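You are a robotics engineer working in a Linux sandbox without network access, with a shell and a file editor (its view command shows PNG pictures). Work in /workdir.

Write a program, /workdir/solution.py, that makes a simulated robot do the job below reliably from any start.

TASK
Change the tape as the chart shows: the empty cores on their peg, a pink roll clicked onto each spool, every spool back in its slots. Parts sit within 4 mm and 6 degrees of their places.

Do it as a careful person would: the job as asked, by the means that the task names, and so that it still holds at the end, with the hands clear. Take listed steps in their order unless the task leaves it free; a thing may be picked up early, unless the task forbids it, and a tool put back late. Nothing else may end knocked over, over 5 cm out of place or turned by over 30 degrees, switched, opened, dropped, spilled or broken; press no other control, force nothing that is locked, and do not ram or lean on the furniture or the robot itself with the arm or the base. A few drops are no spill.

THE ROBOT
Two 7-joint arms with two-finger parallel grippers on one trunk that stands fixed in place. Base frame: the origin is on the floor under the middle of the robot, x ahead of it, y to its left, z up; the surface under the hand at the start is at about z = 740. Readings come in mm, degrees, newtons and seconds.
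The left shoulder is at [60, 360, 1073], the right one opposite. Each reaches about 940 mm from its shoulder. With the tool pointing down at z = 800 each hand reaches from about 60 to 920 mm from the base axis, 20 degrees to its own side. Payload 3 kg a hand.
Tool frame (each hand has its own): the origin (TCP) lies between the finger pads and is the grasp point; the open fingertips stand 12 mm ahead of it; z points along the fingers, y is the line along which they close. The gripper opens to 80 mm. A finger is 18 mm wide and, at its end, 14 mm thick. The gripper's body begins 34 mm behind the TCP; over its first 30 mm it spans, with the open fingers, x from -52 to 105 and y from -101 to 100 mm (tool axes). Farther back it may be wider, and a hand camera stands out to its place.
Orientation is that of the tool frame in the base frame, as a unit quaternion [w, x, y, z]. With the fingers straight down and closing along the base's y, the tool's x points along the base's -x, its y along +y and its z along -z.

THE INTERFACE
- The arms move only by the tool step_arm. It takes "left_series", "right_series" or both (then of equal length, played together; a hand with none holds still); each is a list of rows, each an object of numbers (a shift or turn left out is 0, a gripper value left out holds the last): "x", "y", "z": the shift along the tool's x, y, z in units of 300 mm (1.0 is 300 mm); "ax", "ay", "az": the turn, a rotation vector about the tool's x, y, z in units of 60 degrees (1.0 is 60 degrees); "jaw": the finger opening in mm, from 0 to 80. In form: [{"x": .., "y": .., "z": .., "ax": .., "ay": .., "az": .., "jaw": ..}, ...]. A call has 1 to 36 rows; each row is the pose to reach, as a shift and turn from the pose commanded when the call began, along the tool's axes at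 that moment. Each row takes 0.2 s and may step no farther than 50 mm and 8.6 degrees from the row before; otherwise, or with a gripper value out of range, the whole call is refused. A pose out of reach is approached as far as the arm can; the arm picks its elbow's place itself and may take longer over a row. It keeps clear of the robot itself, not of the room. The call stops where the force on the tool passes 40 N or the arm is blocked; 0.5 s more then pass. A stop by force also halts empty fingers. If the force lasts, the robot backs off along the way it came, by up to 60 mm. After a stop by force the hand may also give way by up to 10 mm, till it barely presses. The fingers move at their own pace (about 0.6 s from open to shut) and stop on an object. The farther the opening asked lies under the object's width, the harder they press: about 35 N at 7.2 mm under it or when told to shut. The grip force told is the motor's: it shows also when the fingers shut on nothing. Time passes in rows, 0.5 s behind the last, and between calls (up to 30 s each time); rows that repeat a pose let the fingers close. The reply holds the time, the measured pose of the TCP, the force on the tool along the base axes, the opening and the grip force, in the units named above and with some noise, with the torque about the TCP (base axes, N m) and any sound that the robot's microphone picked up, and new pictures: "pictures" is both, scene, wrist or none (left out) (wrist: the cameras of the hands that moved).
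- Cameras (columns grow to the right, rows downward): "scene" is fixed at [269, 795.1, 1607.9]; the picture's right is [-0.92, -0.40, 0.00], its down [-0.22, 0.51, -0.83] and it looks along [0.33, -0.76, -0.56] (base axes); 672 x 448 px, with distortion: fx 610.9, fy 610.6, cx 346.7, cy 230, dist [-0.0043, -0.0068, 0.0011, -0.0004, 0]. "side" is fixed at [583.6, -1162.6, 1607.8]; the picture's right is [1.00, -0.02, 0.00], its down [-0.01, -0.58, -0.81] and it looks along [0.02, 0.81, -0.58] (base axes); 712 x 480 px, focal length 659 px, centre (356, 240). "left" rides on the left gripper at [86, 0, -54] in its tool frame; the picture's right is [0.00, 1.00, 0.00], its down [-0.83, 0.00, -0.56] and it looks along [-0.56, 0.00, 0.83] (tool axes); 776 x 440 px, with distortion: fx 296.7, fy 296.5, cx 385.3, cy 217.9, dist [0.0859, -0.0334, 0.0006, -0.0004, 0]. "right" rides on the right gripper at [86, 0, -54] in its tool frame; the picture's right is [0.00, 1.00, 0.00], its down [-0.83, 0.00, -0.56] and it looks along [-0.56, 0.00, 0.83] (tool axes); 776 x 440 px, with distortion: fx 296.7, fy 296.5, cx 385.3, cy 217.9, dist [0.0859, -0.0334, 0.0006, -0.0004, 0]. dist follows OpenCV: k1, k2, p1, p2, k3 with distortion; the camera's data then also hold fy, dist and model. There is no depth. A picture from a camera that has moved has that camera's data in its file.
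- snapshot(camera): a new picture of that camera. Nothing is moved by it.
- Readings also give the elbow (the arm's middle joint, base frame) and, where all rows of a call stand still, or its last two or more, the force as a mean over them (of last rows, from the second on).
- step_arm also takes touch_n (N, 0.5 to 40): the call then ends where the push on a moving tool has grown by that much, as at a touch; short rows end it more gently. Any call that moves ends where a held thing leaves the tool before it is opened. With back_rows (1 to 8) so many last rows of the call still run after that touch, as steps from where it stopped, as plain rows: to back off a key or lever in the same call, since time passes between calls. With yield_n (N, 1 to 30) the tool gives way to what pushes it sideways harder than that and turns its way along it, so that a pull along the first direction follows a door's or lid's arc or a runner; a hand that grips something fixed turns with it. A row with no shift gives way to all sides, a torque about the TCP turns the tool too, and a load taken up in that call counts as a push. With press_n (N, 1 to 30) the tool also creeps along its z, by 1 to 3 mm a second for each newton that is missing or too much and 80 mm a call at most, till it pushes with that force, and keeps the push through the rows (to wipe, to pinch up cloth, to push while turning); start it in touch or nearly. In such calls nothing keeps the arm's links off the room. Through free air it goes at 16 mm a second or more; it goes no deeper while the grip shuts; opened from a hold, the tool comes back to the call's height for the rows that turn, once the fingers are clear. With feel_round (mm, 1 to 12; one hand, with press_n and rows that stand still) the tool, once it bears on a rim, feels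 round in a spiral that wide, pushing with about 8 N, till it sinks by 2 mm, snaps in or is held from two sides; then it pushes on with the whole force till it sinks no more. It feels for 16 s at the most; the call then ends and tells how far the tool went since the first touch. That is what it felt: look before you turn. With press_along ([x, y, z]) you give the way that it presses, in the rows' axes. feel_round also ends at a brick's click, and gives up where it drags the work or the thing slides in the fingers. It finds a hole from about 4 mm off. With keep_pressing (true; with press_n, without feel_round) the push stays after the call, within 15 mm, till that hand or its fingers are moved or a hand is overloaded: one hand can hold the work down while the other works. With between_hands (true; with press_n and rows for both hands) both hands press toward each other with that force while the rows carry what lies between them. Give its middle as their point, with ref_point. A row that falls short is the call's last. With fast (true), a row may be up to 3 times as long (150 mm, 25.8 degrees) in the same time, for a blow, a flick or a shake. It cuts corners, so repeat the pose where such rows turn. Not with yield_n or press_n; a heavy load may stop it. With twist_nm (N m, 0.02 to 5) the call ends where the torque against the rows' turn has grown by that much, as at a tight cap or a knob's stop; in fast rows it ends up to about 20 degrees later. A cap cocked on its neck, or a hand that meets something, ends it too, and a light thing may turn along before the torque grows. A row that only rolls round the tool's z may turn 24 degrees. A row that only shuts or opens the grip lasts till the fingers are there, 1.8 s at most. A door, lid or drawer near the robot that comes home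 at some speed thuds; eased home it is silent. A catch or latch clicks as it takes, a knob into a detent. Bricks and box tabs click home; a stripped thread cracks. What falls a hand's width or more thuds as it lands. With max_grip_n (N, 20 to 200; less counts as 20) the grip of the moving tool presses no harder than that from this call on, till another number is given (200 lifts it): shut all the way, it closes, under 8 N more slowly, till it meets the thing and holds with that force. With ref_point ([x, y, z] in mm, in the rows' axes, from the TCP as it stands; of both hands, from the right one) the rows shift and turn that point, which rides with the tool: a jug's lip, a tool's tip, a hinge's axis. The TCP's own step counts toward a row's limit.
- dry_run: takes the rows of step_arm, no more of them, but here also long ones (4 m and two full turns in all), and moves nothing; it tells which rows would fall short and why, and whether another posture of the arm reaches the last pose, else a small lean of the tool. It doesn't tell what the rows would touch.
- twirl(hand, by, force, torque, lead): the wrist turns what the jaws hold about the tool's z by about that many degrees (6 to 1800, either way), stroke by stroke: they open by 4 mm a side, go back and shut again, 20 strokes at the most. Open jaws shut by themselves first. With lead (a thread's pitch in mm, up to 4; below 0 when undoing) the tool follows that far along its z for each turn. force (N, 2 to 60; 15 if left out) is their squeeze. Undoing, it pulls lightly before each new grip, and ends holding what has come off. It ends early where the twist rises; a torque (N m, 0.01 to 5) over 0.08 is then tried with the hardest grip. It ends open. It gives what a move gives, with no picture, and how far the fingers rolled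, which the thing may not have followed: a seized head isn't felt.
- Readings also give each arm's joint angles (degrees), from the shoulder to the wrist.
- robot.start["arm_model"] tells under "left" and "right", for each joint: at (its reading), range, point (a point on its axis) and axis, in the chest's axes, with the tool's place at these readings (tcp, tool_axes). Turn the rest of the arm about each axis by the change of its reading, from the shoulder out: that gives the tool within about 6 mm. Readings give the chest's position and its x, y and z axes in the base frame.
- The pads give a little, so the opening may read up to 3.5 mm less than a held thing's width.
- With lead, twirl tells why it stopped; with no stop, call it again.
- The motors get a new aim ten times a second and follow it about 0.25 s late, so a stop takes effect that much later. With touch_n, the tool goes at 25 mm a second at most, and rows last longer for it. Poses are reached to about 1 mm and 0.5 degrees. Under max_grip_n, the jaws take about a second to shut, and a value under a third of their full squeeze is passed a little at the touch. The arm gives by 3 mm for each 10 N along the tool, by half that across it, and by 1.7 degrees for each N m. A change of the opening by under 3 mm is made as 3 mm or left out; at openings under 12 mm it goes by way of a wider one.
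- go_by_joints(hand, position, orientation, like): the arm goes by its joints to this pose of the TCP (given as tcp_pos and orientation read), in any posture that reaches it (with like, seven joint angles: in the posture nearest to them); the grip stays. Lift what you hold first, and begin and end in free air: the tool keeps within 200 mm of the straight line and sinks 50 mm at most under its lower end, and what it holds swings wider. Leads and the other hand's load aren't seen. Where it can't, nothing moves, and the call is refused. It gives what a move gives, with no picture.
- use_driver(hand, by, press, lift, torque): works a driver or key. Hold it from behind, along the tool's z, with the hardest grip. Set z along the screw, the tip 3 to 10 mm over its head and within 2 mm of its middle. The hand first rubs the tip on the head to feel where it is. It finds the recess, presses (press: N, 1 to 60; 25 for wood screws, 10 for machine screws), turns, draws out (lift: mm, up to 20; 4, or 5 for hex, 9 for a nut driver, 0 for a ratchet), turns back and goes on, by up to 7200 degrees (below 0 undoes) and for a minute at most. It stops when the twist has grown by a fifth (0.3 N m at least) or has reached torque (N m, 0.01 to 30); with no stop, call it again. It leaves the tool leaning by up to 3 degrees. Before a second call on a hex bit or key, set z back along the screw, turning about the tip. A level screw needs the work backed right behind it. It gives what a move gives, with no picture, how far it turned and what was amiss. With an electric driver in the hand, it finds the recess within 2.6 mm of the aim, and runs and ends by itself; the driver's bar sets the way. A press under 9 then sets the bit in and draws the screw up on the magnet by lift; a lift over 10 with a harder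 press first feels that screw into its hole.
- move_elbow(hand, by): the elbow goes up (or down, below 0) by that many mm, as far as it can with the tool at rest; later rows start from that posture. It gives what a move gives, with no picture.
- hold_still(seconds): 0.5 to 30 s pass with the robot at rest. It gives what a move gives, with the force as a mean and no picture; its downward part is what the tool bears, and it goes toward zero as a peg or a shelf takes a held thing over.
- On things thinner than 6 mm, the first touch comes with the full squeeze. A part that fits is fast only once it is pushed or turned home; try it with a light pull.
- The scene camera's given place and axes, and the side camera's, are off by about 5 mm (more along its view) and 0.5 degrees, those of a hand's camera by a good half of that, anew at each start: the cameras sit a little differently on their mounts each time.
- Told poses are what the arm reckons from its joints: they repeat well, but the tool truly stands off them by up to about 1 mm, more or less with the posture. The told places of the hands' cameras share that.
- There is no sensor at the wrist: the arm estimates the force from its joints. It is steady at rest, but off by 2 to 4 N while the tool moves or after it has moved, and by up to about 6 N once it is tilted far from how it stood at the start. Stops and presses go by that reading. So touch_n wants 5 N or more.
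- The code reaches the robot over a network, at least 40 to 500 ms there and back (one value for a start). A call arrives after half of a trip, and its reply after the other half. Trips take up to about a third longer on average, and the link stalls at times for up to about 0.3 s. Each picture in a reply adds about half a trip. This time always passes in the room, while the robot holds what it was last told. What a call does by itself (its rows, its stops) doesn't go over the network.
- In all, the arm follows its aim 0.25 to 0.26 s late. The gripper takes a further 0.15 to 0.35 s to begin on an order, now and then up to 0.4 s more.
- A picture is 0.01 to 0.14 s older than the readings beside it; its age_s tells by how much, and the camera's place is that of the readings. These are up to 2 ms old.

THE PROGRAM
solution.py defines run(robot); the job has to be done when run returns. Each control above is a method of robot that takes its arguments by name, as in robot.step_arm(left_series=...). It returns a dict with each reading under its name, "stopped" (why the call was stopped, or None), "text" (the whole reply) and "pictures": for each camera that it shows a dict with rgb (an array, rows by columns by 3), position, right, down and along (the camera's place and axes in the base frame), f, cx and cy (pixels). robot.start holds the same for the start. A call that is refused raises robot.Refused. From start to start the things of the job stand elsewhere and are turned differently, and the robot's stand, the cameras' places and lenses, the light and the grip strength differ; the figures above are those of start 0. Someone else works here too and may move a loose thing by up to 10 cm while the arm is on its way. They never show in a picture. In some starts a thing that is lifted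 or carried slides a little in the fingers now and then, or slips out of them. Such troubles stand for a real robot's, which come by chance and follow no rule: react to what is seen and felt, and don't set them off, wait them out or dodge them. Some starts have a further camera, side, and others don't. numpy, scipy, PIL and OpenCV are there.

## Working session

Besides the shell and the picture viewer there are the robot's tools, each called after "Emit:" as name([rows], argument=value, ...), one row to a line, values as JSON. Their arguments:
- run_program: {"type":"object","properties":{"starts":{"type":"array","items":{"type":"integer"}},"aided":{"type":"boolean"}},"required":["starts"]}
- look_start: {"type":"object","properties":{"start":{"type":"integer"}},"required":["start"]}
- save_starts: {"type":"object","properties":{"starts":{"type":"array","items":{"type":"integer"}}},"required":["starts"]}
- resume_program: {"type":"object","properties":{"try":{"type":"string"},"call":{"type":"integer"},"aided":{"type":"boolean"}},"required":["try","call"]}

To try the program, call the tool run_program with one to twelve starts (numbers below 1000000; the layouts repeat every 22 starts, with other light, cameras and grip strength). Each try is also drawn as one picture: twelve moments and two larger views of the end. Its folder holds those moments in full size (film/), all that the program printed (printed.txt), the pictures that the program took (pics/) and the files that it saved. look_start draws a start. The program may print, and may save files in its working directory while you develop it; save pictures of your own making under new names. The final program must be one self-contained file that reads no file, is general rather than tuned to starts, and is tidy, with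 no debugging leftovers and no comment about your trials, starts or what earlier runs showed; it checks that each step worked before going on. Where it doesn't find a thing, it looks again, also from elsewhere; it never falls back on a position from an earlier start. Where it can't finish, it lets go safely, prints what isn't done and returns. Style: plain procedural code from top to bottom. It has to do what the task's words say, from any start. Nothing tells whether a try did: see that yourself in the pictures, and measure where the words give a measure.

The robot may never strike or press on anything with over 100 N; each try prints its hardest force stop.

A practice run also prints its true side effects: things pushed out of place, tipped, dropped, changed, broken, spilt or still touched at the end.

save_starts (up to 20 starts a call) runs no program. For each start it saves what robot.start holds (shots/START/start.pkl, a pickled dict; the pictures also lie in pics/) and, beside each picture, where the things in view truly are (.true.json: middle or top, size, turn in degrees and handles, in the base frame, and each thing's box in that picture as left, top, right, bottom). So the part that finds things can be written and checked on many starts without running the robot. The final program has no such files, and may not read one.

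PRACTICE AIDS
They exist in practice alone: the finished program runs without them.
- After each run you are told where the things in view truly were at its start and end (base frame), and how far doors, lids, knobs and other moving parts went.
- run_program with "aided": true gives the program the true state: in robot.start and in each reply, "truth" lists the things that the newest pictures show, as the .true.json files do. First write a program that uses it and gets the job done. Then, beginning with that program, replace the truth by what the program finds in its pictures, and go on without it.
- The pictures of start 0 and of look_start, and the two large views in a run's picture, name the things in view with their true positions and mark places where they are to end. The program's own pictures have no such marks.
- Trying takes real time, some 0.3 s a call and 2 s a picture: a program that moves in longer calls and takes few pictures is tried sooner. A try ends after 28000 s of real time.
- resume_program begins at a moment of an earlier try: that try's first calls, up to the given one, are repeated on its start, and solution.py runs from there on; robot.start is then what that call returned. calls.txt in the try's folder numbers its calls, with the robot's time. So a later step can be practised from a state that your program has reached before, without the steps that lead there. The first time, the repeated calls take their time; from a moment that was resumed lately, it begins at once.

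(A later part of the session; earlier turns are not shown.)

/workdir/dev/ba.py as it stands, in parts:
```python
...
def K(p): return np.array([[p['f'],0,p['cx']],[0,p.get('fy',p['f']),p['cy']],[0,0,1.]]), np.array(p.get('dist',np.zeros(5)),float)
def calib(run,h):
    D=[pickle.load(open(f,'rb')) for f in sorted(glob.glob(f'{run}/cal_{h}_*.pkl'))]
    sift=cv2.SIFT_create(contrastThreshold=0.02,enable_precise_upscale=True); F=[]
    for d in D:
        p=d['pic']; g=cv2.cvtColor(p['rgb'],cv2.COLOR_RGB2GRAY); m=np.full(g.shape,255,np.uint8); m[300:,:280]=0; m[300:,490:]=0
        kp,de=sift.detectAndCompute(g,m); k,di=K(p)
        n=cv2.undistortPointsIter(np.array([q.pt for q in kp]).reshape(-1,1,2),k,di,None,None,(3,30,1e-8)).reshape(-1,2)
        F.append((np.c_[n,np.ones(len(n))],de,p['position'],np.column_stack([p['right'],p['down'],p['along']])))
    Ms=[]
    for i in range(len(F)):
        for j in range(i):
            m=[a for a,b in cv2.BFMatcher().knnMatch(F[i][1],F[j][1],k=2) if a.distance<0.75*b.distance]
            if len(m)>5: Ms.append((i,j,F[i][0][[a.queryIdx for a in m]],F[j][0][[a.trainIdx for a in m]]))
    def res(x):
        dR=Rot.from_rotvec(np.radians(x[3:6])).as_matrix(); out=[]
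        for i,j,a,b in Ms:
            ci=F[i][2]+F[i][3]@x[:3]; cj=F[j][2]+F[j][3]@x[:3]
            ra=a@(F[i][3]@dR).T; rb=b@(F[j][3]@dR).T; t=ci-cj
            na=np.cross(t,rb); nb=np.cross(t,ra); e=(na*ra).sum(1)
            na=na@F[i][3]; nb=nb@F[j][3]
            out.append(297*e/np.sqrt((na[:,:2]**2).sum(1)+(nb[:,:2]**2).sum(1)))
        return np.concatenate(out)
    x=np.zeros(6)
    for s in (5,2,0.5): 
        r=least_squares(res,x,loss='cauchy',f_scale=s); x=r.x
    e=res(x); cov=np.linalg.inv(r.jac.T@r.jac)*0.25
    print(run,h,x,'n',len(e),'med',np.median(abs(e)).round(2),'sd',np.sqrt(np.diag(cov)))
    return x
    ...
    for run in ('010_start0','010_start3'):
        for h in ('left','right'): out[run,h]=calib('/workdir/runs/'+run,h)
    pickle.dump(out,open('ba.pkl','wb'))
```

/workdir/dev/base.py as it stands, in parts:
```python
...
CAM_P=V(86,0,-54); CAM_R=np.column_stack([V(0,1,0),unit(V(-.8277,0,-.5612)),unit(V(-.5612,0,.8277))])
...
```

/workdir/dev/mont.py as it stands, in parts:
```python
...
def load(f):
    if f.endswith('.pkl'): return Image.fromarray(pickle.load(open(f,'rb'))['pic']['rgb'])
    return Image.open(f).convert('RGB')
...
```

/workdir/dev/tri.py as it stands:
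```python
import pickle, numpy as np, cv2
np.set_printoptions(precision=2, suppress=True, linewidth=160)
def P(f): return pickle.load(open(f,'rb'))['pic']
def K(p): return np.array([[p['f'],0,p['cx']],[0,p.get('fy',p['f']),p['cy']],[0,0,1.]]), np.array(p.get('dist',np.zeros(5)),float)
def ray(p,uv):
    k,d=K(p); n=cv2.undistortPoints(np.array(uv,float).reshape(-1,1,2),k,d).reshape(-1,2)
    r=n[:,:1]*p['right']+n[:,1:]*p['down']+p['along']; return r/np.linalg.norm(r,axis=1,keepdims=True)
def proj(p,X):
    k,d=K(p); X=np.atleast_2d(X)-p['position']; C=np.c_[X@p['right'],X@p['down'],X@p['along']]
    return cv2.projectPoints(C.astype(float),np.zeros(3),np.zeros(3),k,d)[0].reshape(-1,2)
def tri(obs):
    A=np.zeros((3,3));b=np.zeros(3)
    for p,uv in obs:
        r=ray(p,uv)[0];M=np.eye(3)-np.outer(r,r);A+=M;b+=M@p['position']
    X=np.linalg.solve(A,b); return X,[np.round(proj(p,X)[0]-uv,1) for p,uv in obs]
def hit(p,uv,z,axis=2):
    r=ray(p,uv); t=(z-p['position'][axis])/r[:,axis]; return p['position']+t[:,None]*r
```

View /tmp/m.png

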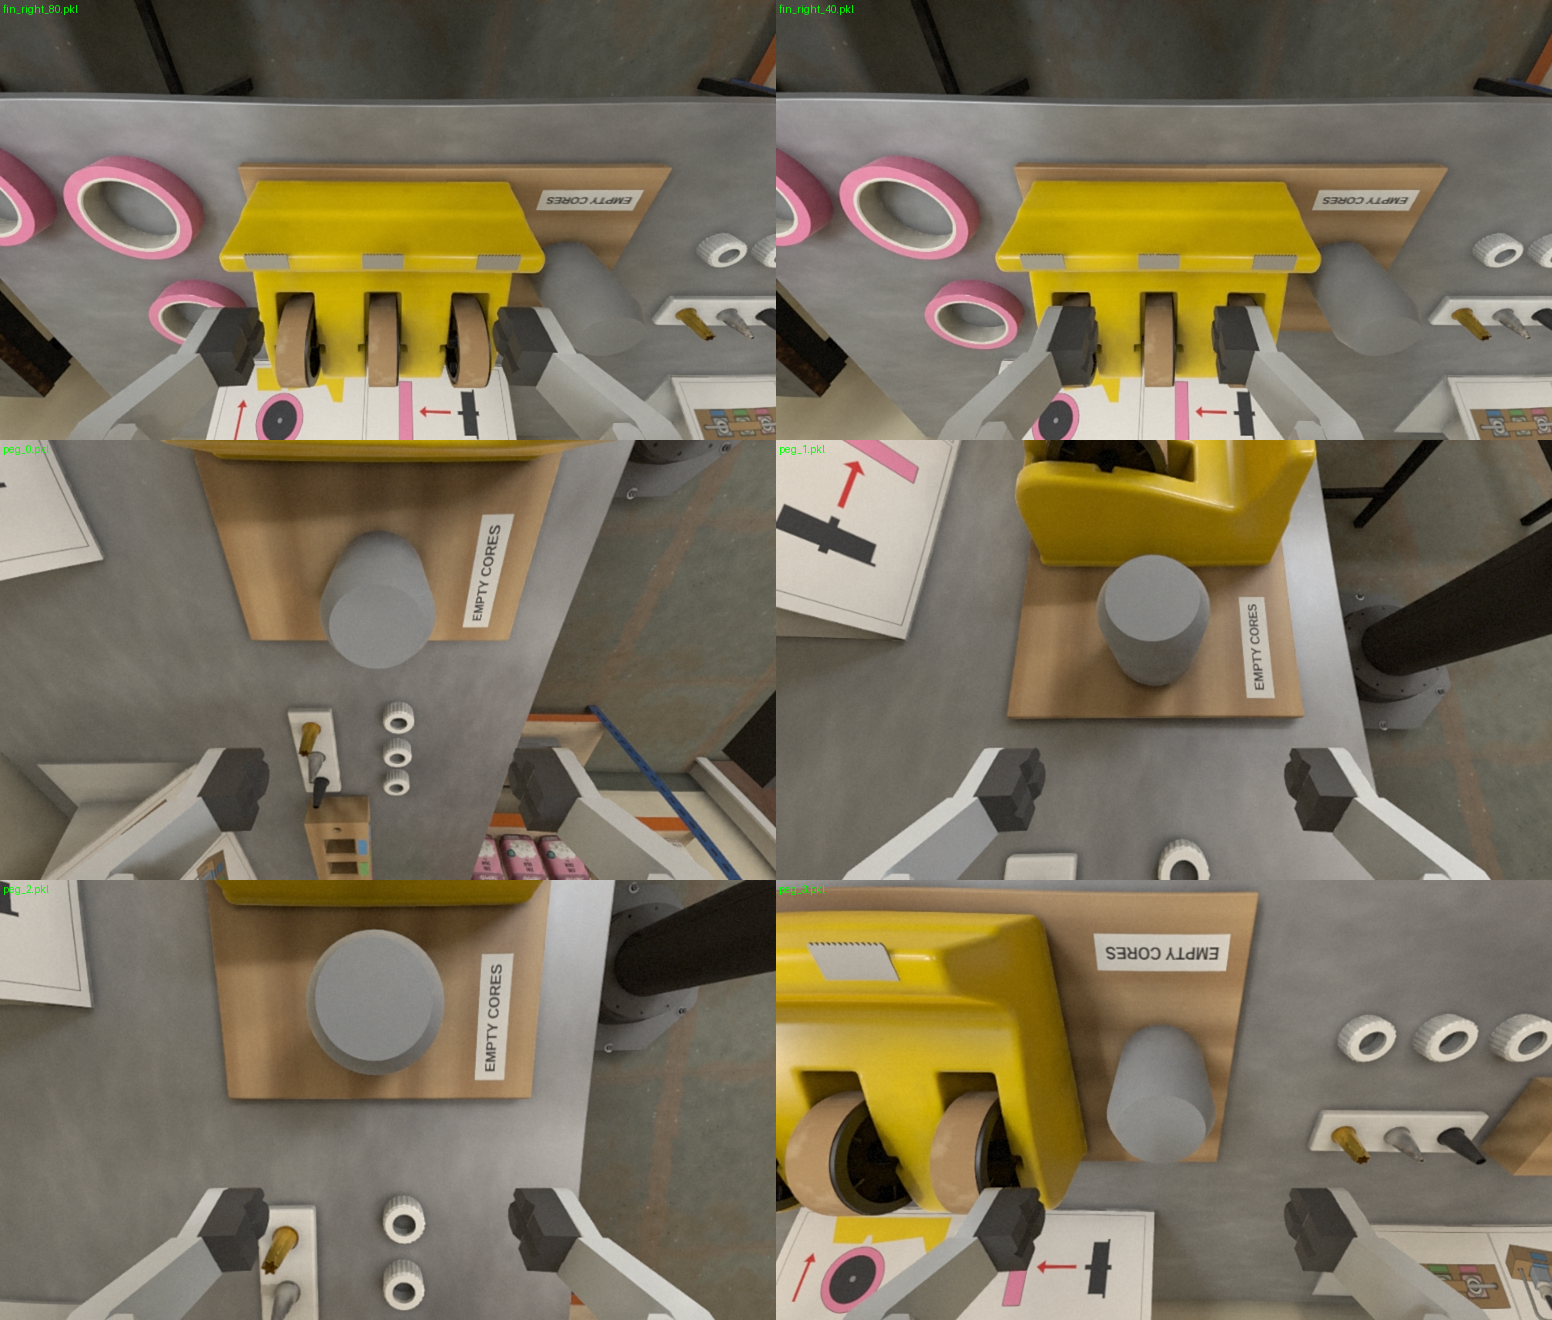

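```bash
cd /workdir/dev && cat > ld.py <<'EOF'
import pickle,glob,numpy as np,cv2
from scipy.spatial.transform import Rotation as Rot
from tri import K,ray,proj,tri,hit
BA=pickle.load(open('/workdir/dev/ba.pkl','rb'))
def tool(d,h):
    w,x,y,z=d['S'][h+'_orientation']; return np.array(d['S'][h+'_tcp_pos']),Rot.from_quat([x,y,z,w]).as_matrix()
def L(run,name,h,frame='base',ba=None):
    d=pickle.load(open(f'/workdir/runs/{run}/{name}.pkl','rb')); p=dict(d['pic']); x=BA[ba or run,h]
    C=np.column_stack([p['right'],p['down'],p['along']]); c=p['position']+C@x[:3]; C=C@Rot.from_rotvec(np.radians(x[3:])).as_matrix()
    if frame=='tool':
        t,R=tool(d,h); c=R.T@(c-t); C=R.T@C
    p['position']=c; p['right'],p['down'],p['along']=C.T; p['w']=d['S'][h+'_gripper_width']; return p
EOF
python3 - <<'EOF'
from ld import *
from PIL import Image, ImageDraw
for h in ('left','right'):
    for f in sorted(glob.glob(f'/workdir/runs/010_start0/cal_{h}*.pkl'))[::2]:
        d=pickle.load(open(f,'rb')); t,R=tool(d,h); p=d['pic']; print(h,R.T@(p['position']-t),(R.T@p['along']*1000),(R.T@p['right']*1000))
W=Image.new('RGB',(1800,1440))
for i,(run,name,h,b) in enumerate([('010_start0','peg_1','left',(170,290,290,410)),('010_start0','peg_1','left',(490,290,610,410)),('010_start0','fin_left_20','left',(280,290,400,410)),('010_start0','fin_left_20','left',(380,290,500,410))]):
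    p=L(run,name,h); im=Image.fromarray((255*(p['rgb']/255)**0.7).astype('uint8')).crop(b).resize((720,720),Image.BICUBIC); dr=ImageDraw.Draw(im)
    for k in range(0,120,10):
        dr.line([(k*6+3,0),(k*6+3,8)],fill='red'); dr.text((k*6,10),str(b[0]+k),fill='red'); dr.line([(0,k*6+3),(8,k*6+3)],fill='red'); dr.text((10,k*6),str(b[1]+k),fill='red')
    W.paste(im,(730*(i%2),720*(i//2)))
W.crop((0,0,1450,1440)).save('/tmp/m.png')
EOF
```

```text
left [ 85.9   0.7 -54.1] [-561.5    0.9  827.5] [   1.1 1000.    -0.3]
left [ 86.19  -0.6  -54.23] [-561.02    1.46  827.79] [   0.59 1000.07   -1.37]
left [ 85.62  -0.21 -54.32] [-561.75    2.22  827.37] [  2.95 999.98  -0.71]
left [ 85.68   0.32 -54.21] [-560.92   -0.18  827.79] [   0.47 1000.08    0.52]
left [ 86.     0.06 -53.85] [-560.8     0.34  827.94] [   0.74 1000.01    0.09]
right [ 85.31  -2.01 -54.53] [-562.65    2.85  826.67] [   1.3 1000.    -2.6]
right [ 86.94  -1.95 -54.  ] [-561.67    2.    827.45] [  0.3  999.97  -2.2 ]
right [ 85.07  -1.04 -54.82] [-561.34    1.79  827.68] [  2.65 999.98  -0.35]
right [ 84.89  -1.25 -54.01] [-561.37    1.03  827.65] [   1.05 1000.03   -0.56]
right [ 85.58  -1.66 -54.1 ] [-560.35    1.74  828.2 ] [  1.28 999.96  -1.23]
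```

View /tmp/m.png

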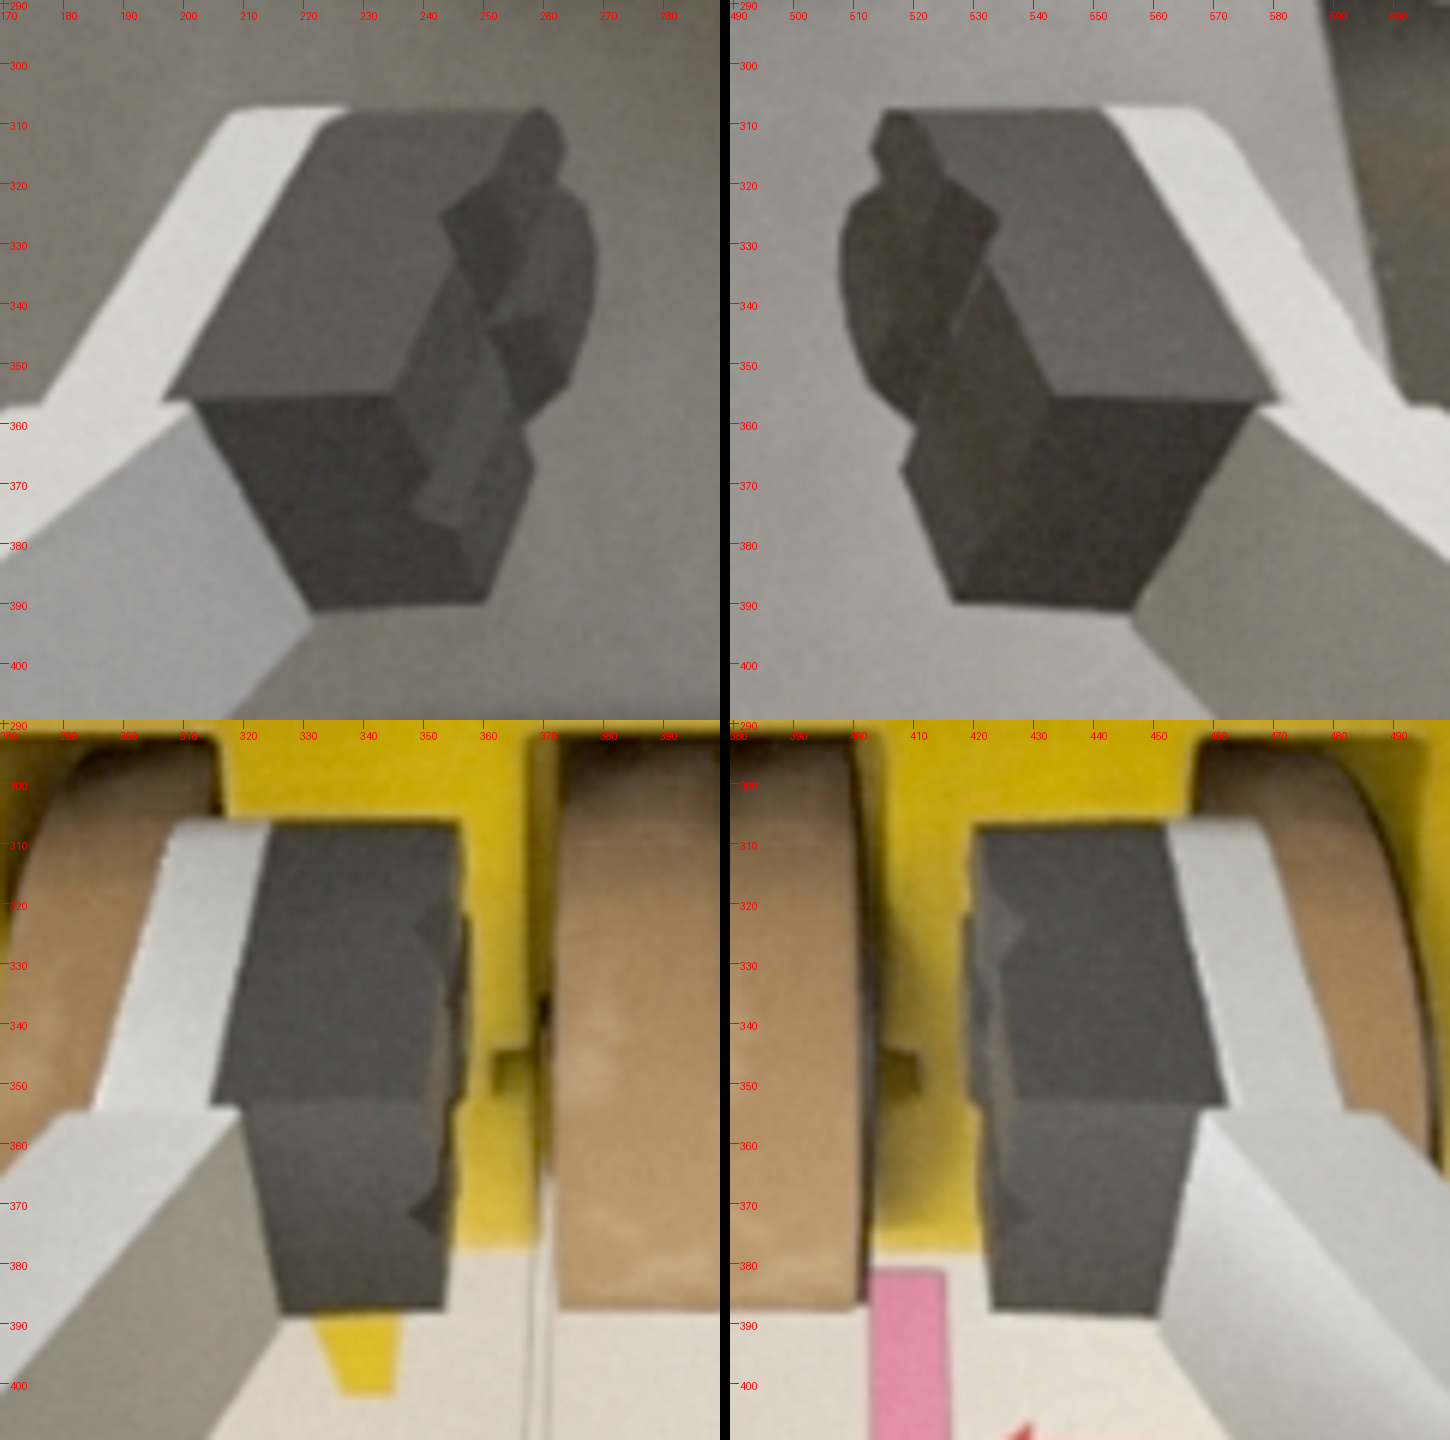

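```bash
cd /workdir/dev && python3 - <<'EOF'
s=open('ba.py').read()
s=s.replace("def calib(run,h):","CAM_P=np.array([86.,0,-54]); CAM_R=np.array([[0,-.8271,-.562],[1,0,0],[0,-.562,.8271]])\ndef calib(run,h,mode):")
s=s.replace("        F.append(","""        if mode:
            w,x,y,z=d['S'][h+'_orientation']; R=Rot.from_quat([x,y,z,w]).as_matrix(); p['position']=np.array(d['S'][h+'_tcp_pos'])+R@CAM_P; p['right'],p['down'],p['along']=(R@CAM_R).T
        F.append(""")
s=s.replace("'med',np.median(abs(e)).round(2)","mode,'n<.3',(abs(e)<.3).sum(),'n<1',(abs(e)<1).sum(),'n<3',(abs(e)<3).sum()")
s=s.replace("out[run,h]=calib('/workdir/runs/'+run,h)","out[run,h]=calib('/workdir/runs/'+run,h,0); out[run,h,1]=calib('/workdir/runs/'+run,h,1)")
open('ba.py','w').write(s)
EOF
python3 ba.py; python3 - <<'EOF'
import pickle
d=pickle.load(open('/workdir/runs/010_start0/peg_1.pkl','rb')); print(d['S']['text']); 
for w in (80,60,40,20):
    d=pickle.load(open(f'/workdir/runs/010_start0/fin_right_{w}.pkl','rb')); print(d['S']['right_tcp_pos'],d['S']['right_orientation'],d['pic']['position'],d['pic']['along'])
EOF
```

```text
/workdir/runs/010_start0 left [-0.17  1.51  5.16  0.1  -0.22  0.06] n 3985 0 n<.3 1107 n<1 1784 n<3 2171 sd [0.09 0.12 0.11 0.02 0.02 0.02]
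/workdir/runs/010_start0 left [-0.39  1.42  4.38  0.11 -0.13  0.08] n 3985 1 n<.3 932 n<1 1774 n<3 2159 sd [0.1  0.14 0.12 0.02 0.02 0.02]
/workdir/runs/010_start0 right [ 2.08 -0.49 -0.37  0.13  0.14 -0.04] n 3967 0 n<.3 841 n<1 1378 n<3 1734 sd [0.16 0.2  0.15 0.02 0.02 0.02]
/workdir/runs/010_start0 right [ 2.61 -0.25 -0.42  0.13  0.11  0.02] n 3967 1 n<.3 684 n<1 1351 n<3 1731 sd [0.14 0.25 0.16 0.03 0.02 0.02]
/workdir/runs/010_start3 left [-0.23 -1.76  3.55 -0.23 -0.07  0.2 ] n 3804 0 n<.3 1485 n<1 2224 n<3 2575 sd [0.08 0.11 0.1  0.02 0.01 0.01]
/workdir/runs/010_start3 left [-0.54 -2.49  3.34 -0.29 -0.08  0.36] n 3804 1 n<.3 1369 n<1 2224 n<3 2576 sd [0.1  0.12 0.11 0.02 0.02 0.01]
/workdir/runs/010_start3 right [-0.81  0.53 -3.65 -0.03 -0.03 -0.27] n 2613 0 n<.3 525 n<1 947 n<3 1182 sd [0.23 0.24 0.17 0.03 0.03 0.02]
/workdir/runs/010_start3 right [ 0.38 -0.36 -4.12 -0.17 -0.17 -0.09] n 2613 1 n<.3 519 n<1 926 n<3 1183 sd [0.16 0.25 0.17 0.03 0.02 0.02]
taken
[529.5, -0.6, 949.8] [0.0, -0.003, 1.0, 0.0] [ 444.5   -2.  1004.5] [ 0.5607  0.0029 -0.828 ]
[529.5, -0.6, 949.8] [0.0, -0.003, 1.0, 0.0] [ 444.5   -2.1 1004.5] [ 0.5607  0.0029 -0.828 ]
[529.5, -0.6, 949.8] [0.0, -0.003, 1.0, 0.0] [ 444.5   -2.1 1004.5] [ 0.5607  0.0029 -0.828 ]
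[529.5, -0.6, 949.8] [0.0, -0.003, 1.0, 0.0] [ 444.5   -2.1 1004.5] [ 0.5607  0.0029 -0.828 ]
```

```bash
cd /workdir/dev && python3 - <<'EOF'
from ld import *
a=L('010_start0','peg_1','left','tool'); b=L('010_start0','fin_left_20','left','tool'); print(a['w'],b['w'],a['position'],b['position'])
for name,sg,u1,u2 in [('A',-1,(196.3,356.5),(304.6,353.8)),('A',1,(581.5,356.5),(462.5,354)),('B',-1,(221.7,392),(316.3,389.3)),('B',1,(556.3,392),(450.7,389.5)),('C',-1,(228,307.3),(314.8,306)),('C',1,(551.3,307),(452.3,306)),('D',-1,(201.5,356.3),(309,354)),('D',1,(577,357),(458,354.2)),('E',-1,(250.3,389.7),(343.5,388)),('E',1,(526.5,390),(423.2,388)),('F',-1,(261,307.5),(346,306)),('F',1,(515,307.5),(420,306.5))]:
    aa=dict(a);bb=dict(b); aa['position']=a['position']-np.array([0,sg*a['w']/2,0]); bb['position']=b['position']-np.array([0,sg*b['w']/2,0])
    print(name,sg,tri([(aa,u1),(bb,u2)]))
EOF
```

```text
79.7 20.0 [ 81.95  -0.84 -51.09] [ 81.44  -0.11 -50.72]
A -1 (array([  3.46, -12.77,  -2.48]), [array([ 0.1, -0.6]), array([-0.1,  0.6])])
A 1 (array([ 8.04,  9.6 , -5.26]), [array([ 0. , -0.1]), array([-0. ,  0.1])])
B -1 (array([-17.07, -12.27,  -1.55]), [array([ 0.2, -0.9]), array([-0.1,  0.9])])
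B 1 (array([-9.47,  8.48, -5.29]), [array([-0.1, -0.4]), array([0. , 0.4])])
C -1 (array([ -1.4 , -14.78,  17.8 ]), [array([ 0. , -0.2]), array([-0. ,  0.2])])
C 1 (array([ 6.41, 10.36, 11.48]), [array([0.1, 0.2]), array([-0. , -0.2])])
D -1 (array([  3.02, -11.68,  -2.23]), [array([ 0.1, -0.4]), array([-0. ,  0.4])])
D 1 (array([ 8.01,  8.42, -5.36]), [array([-0. , -0.3]), array([0. , 0.3])])
E -1 (array([-17.41,  -3.82,  -1.  ]), [array([ 0.1, -0.5]), array([-0. ,  0.5])])
E 1 (array([-10.54,   0.68,  -4.43]), [array([-0. , -0.4]), array([0. , 0.4])])
F -1 (array([-2.43, -4.24, 18.44]), [array([ 0.1, -0.5]), array([-0. ,  0.5])])
F 1 (array([ 3.86,  0.65, 13.21]), [array([0., 0.]), array([-0., -0.])])
```

```bash
cd /workdir/dev && python3 - <<'EOF'
s=open('ld.py').read()
s=s.replace("        t,R=tool(d,h); c=R.T@(c-t); C=R.T@C","        c=np.array([86.,0,-54])+CR@x[:3]; C=CR@Rot.from_rotvec(np.radians(x[3:])).as_matrix()")
s=s.replace("def tool(","CR=np.array([[0,-.8271,-.562],[1,0,0],[0,-.562,.8271]])\ndef tool(")
open('ld.py','w').write(s)
EOF
python3 - <<'EOF'
from ld import *
a=L('010_start0','peg_1','left','tool'); b=L('010_start0','fin_left_20','left','tool'); print(a['w'],b['w'],a['position'],b['position'])
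for name,sg,u1,u2 in [('A',-1,(196.3,356.5),(304.6,353.8)),('A',1,(581.5,356.5),(462.5,354)),('B',-1,(221.7,392),(316.3,389.3)),('B',1,(556.3,392),(450.7,389.5)),('C',-1,(228,307.3),(314.8,306)),('C',1,(551.3,307),(452.3,306)),('D',-1,(201.5,356.3),(309,354)),('D',1,(577,357),(458,354.2)),('E',-1,(250.3,389.7),(343.5,388)),('E',1,(526.5,390),(423.2,388)),('F',-1,(261,307.5),(346,306)),('F',1,(515,307.5),(420,306.5))]:
    aa=dict(a);bb=dict(b); aa['position']=a['position']-np.array([0,sg*a['w']/2,0]); bb['position']=b['position']-np.array([0,sg*b['w']/2,0])
    print(name,sg,tri([(aa,u1),(bb,u2)]))
EOF
```

```text
79.7 20.0 [ 81.85  -0.17 -50.58] [ 81.85  -0.17 -50.58]
A -1 (array([  1.74, -13.44,  -1.08]), [array([ 0. , -0.2]), array([-0. ,  0.2])])
A 1 (array([ 8.6 ,  9.49, -5.31]), [array([0. , 0.1]), array([-0. , -0.1])])
B -1 (array([-18.96, -12.83,  -0.31]), [array([ 0.1, -0.3]), array([-0. ,  0.3])])
B 1 (array([-8.77,  8.37, -5.36]), [array([ 0., -0.]), array([0., 0.])])
C -1 (array([ -3.14, -15.46,  19.59]), [array([-0.,  0.]), array([-0., -0.])])
C 1 (array([ 7.02, 10.23, 11.27]), [array([0.1, 0.3]), array([-0. , -0.2])])
D -1 (array([  1.31, -12.3 ,  -0.84]), [array([-0., -0.]), array([-0.,  0.])])
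D 1 (array([ 8.6 ,  8.32, -5.42]), [array([-0. , -0.1]), array([0. , 0.1])])
E -1 (array([-19.19,  -4.17,   0.19]), [array([-0., -0.]), array([-0.,  0.])])
E 1 (array([-9.64,  0.57, -4.6 ]), [array([ 0., -0.]), array([0., 0.])])
F -1 (array([-4.07, -4.63, 20.13]), [array([ 0. , -0.2]), array([-0. ,  0.2])])
F 1 (array([ 4.7 ,  0.53, 12.82]), [array([0. , 0.1]), array([ 0. , -0.1])])
```

```bash
cd /workdir; cat dev/base2.py; echo ------; cat dev/a1.py; ls runs dev
```

```text
import numpy as np, cv2, pickle, json
from scipy.spatial.transform import Rotation as Rot
np.set_printoptions(precision=1, suppress=True, linewidth=160)
S = {}; CMD={}
X,Y,Z=np.eye(3)
DOWN = np.array([[-1.,0,0],[0,1,0],[0,0,-1]])
def V(*a): return np.array(a, float)
def unit(v): return np.asarray(v,float)/np.linalg.norm(v)
def turn(axis, deg): return Rot.from_rotvec(unit(axis)*np.radians(deg)).as_matrix()
def frame(z, y):
    z=unit(z); y=unit(np.asarray(y,float)-z*np.dot(y,z)); return np.column_stack([np.cross(y,z),y,z])
def note(r):
    for k,v in r.items():
        if k!='pictures': S[k]=v
    return r
def pose(h):
    w,x,y,z=S[h+'_orientation']
    return np.array(S[h+'_tcp_pos'],float), Rot.from_quat([x,y,z,w]).as_matrix()
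def extra(r):
    return [l[:150] for l in r['text'].split('\n') if l and not l.startswith(('t:','left_','right_','chest','left joints','right joints'))]
def go(step=35,deg=7.5,jaws={},show=True,hold=0,**kw):
    T={h:kw.pop(h) for h in ('left','right') if h in kw}
    T={h:(np.asarray(t[0],float),t[1]) for h,t in T.items()}
    D={h:(CMD[h][1].T@(T[h][0]-CMD[h][0]),np.degrees(Rot.from_matrix(CMD[h][1].T@T[h][1]).as_rotvec())) for h in T}
    n=max(max(1,int(np.ceil(np.linalg.norm(d)/step)),int(np.ceil(np.linalg.norm(a)/deg))) for d,a in D.values())
    n=min(n,36-hold)
    ser={}
    for h,(d,a) in D.items():
        ser[h+'_series']=[dict(zip(('x','y','z','ax','ay','az'),map(float,list(d*min(i/n,1)/300)+list(a*min(i/n,1)/60)))) for i in range(1,n+1+hold)]
        if h in jaws:
            for row in ser[h+'_series']: row['jaw']=float(jaws[h])
    r=note(S['robot'].step_arm(**ser,**kw))
    for h in T:
        p,R=pose(h)
        if r['stopped'] or 'out of reach' in r['text']: CMD[h]=(p,R)
        elif np.linalg.norm(S[h+'_wrist_force'])<6:
            CMD[h]=(T[h][0]+0.3*(p-T[h][0]),T[h][1]@Rot.from_rotvec(0.3*Rot.from_matrix(T[h][1].T@R).as_rotvec()).as_matrix())
        else: CMD[h]=T[h]
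        if show: print('%.0f'%S['t'],h[0],T[h][0],'e',p-T[h][0],'%.1f'%np.degrees(Rot.from_matrix(R.T@T[h][1]).magnitude()),'F',S[h+'_wrist_force'],'w',S[h+'_gripper_width'],'q',[round(v) for v in S[h+'_joint angles']],extra(r) or '')
    return r
def move(h,p,R=None,jaw=None,**kw):
    return go(**{h:(p,CMD[h][1] if R is None else R)},jaws={} if jaw is None else {h:jaw},**kw)
def grip(h,w,**kw):
    r=note(S['robot'].step_arm(**{h+'_series':[{'jaw':float(w)}]},**kw))
    print('grip',h,w,'->',S[h+'_gripper_width'],S[h+'_gripper_force'],'F',S[h+'_wrist_force'],extra(r) or '')
    return r
def snap(c,name=None):
    r=note(S['robot'].snapshot(camera=c))
    p=r['pictures'][c]
    if name:
        pickle.dump(dict(pic=p,S={k:v for k,v in S.items() if k!='robot'}),open(name+'.pkl','wb'))
    return p
def truth(c='side',name=None):
    snap(c,name)
    out=[t for t in S.get('truth',[]) if any(k in t['name'] for k in ('spool','core','roll'))]
    seen=S.setdefault('seen',set()); L=['%s %s t%d'%(t['name'].split()[-1],[int(v) for v in t['centre']],t['tilt']) for t in out]
    print('   T:',' | '.join(l+' y%d'%t['yaw'] for l,t in zip(L,out) if l not in seen)); seen.update(L)
    return out
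def near(c,kind,p,name=None):
    L=[V(*t['centre']) for t in truth(c,name) if kind in t['name']]
    q=min(L,key=lambda q:np.linalg.norm(q-p)) if L else V(0,0,0)
    if np.linalg.norm(q-p)>1.9: print('   !!!! OFF',kind,'by',q-p)
    if np.linalg.norm(q-p)>30 and kind!='roll': raise RuntimeError('lost')
    return q
def begin(robot):
    S['robot']=robot; note(robot.start)
    for h in ('left','right'): CMD[h]=pose(h)
------
def run(robot):
    begin(robot)
    try: job(robot)
    except RuntimeError as e:
        print('ABORT',e); truth('side'); truth('scene')
def job(robot):
    T=S['truth']
    spools=sorted([V(*t['centre']) for t in T if 'spool' in t['name']],key=lambda p:p[1])
    mid=spools[1]; peg=mid+V(-38,196,21)
    LD=turn(Z,180)@DOWN; LH=frame(-Y,X); RH=frame(Y,Z); RP=frame(X,Z)
    meet=mid+V(-58,-20,165)
    go(left=(peg+V(0,200,250),turn(Z,90)@DOWN),right=(V(600,-300,1050),DOWN))
    rolls=[V(*t['centre']) for t in truth('right') if 'roll' in t['name']]
    for k,c in enumerate(spools):
        print('=== spool',k)
        go(right=(c+V(0,0,130),DOWN),jaws={'right':50}); truth('right',f's{k}_00')
        move('right',c+V(0,0,38)); truth('right',f's{k}_01')
        grip('right',0)
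        move('right',c+V(0,0,38+90),step=15); near('right','spool',c+V(0,0,90),f's{k}_02')
        h=peg+V(0,0,50)
        move('right',V(peg[0]-38,peg[1]-90,1000),turn(X,45)@turn(Z,-30)@DOWN)
        move('right',h+V(-38,0,110),RP)
        move('right',h+V(-38,0,0),RP); hh=near('right','spool',h,f's{k}_03')
        move('left',h+V(0,0,140),LD,jaw=24)
        move('left',h+V(0,0,70),LD); hh=near('left','spool',h,f's{k}_04')
        move('left',hh+V(0,0,30),LD)
        move('left',hh+V(0,0,14.5),LD,step=5)
        grip('left',0); near('left','spool',hh,f's{k}_05')
        r0=CMD['right'][0]
        grip('right',32); truth('right')
        move('right',r0+V(-10,0,0),step=5); truth('right',f's{k}_06')
        d=V(peg[0]-hh[0],peg[1]-hh[1],peg[2]+25-hh[2])
        go(left=(CMD['left'][0]+d,LD),right=(r0+V(-10,0,0)+d,RP),step=8); truth('right',f's{k}_07')
        move('right',CMD['right'][0]+V(0,0,-12),jaw=56,step=3); truth('right',f's{k}_08')
        move('left',CMD['left'][0]+V(0,0,70),step=15)
        move('right',CMD['right'][0],jaw=80); truth('right',f's{k}_09')
        move('right',CMD['right'][0]+V(-30,0,0),step=10); truth('right',f's{k}_10')
        go(right=(V(540,100,1020),RP),left=(peg+V(0,60,170),turn(Z,135)@DOWN))
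        go(right=(V(600,-300,1000),turn(Z,45)@DOWN),jaws={'right':40})
        move('left',meet+V(0,14.5,0),LH); sp=near('left','spool',meet,f's{k}_11')
        rolls=[V(*t['centre']) for t in truth('right',f's{k}_12') if 'roll' in t['name'] and t['centre'][2]<770]
        r=max(rolls,key=lambda p:p[1])
        G=turn(Z,100)@DOWN
        move('right',r+45*G[:,1]+V(0,0,110),G); r=near('right','roll',r,f's{k}_13')
        move('right',r+45*G[:,1]+V(0,0,40),G)
        move('right',r+45*G[:,1]+V(0,0,15),G,step=10)
        grip('right',0)
        move('right',r+45*G[:,1]+V(0,0,135),G,step=20); near('right','roll',r+V(0,0,120),f's{k}_14')
        move('right',sp+V(0,-190,45),turn(X,45)@turn(Z,45)@DOWN)
        move('right',sp+V(0,-75,45),RH); q=near('right','roll',sp+V(0,-60,0),f's{k}_15')
        if np.linalg.norm(q-sp-V(0,-60,0))>30: raise RuntimeError('roll lost')
        off=CMD['right'][0]-q
        sp=near('left','spool',sp,f's{k}_16')
        move('right',sp+off+V(0,-30,0),RH)
        move('right',sp+off+V(0,-9,0),RH,step=4); truth('right',f's{k}_17')
        grip('right',24)
        move('right',sp+off+V(0,-40,0),RH,step=10)
        move('right',sp+V(0,-60,0),RH,jaw=78); truth('right',f's{k}_18')
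        move('right',sp+V(0,-34,0),RH,step=10)
        for y in (-14,-9,-6,-3):
            res=move('right',sp+V(0,y,0),RH,step=3)
            if 'snap' in res['text'] or res['stopped']: break
        move('right',sp+V(0,-70,0),RH,step=10); sp=near('right','spool',sp,f's{k}_19')
        move('right',sp+V(0,-90,110),turn(X,45)@DOWN,jaw=50)
        move('right',sp+V(0,0,110),DOWN); sp=near('right','spool',sp,f's{k}_20')
        move('right',sp+V(0,1,40),DOWN,step=15)
        grip('right',0); grip('left',24)
        move('left',CMD['left'][0]+V(0,50,0),step=10); q=near('left','spool',sp,f's{k}_21'); off=CMD['right'][0]-q
        go(left=(peg+V(0,160,200),turn(Z,90)@DOWN))
        move('right',c+off+V(0,0,100),DOWN); q=near('right','spool',c+V(0,0,100),f's{k}_22'); off=CMD['right'][0]-q
        move('right',c+off+V(0,0,25),DOWN,step=15); truth('right',f's{k}_23')
        move('right',c+off+V(0,0,-6),DOWN,step=3,touch_n=6); truth('right',f's{k}_24')
        grip('right',50)
        move('right',c+V(0,0,150),DOWN,step=20); near('right','spool',c,f's{k}_25')
dev:
a1.py
ba.pkl
ba.py
base.py
base2.py
c1.py
e1.py
e2.py
e3.py
e4.py
e5.py
e6.py
kin.py
ld.py
mont.py
tri.py

runs:
003_start0
004_start0
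005_start0
006_start0
007_start0
008_start0
009_start0
010_start0
010_start3
```

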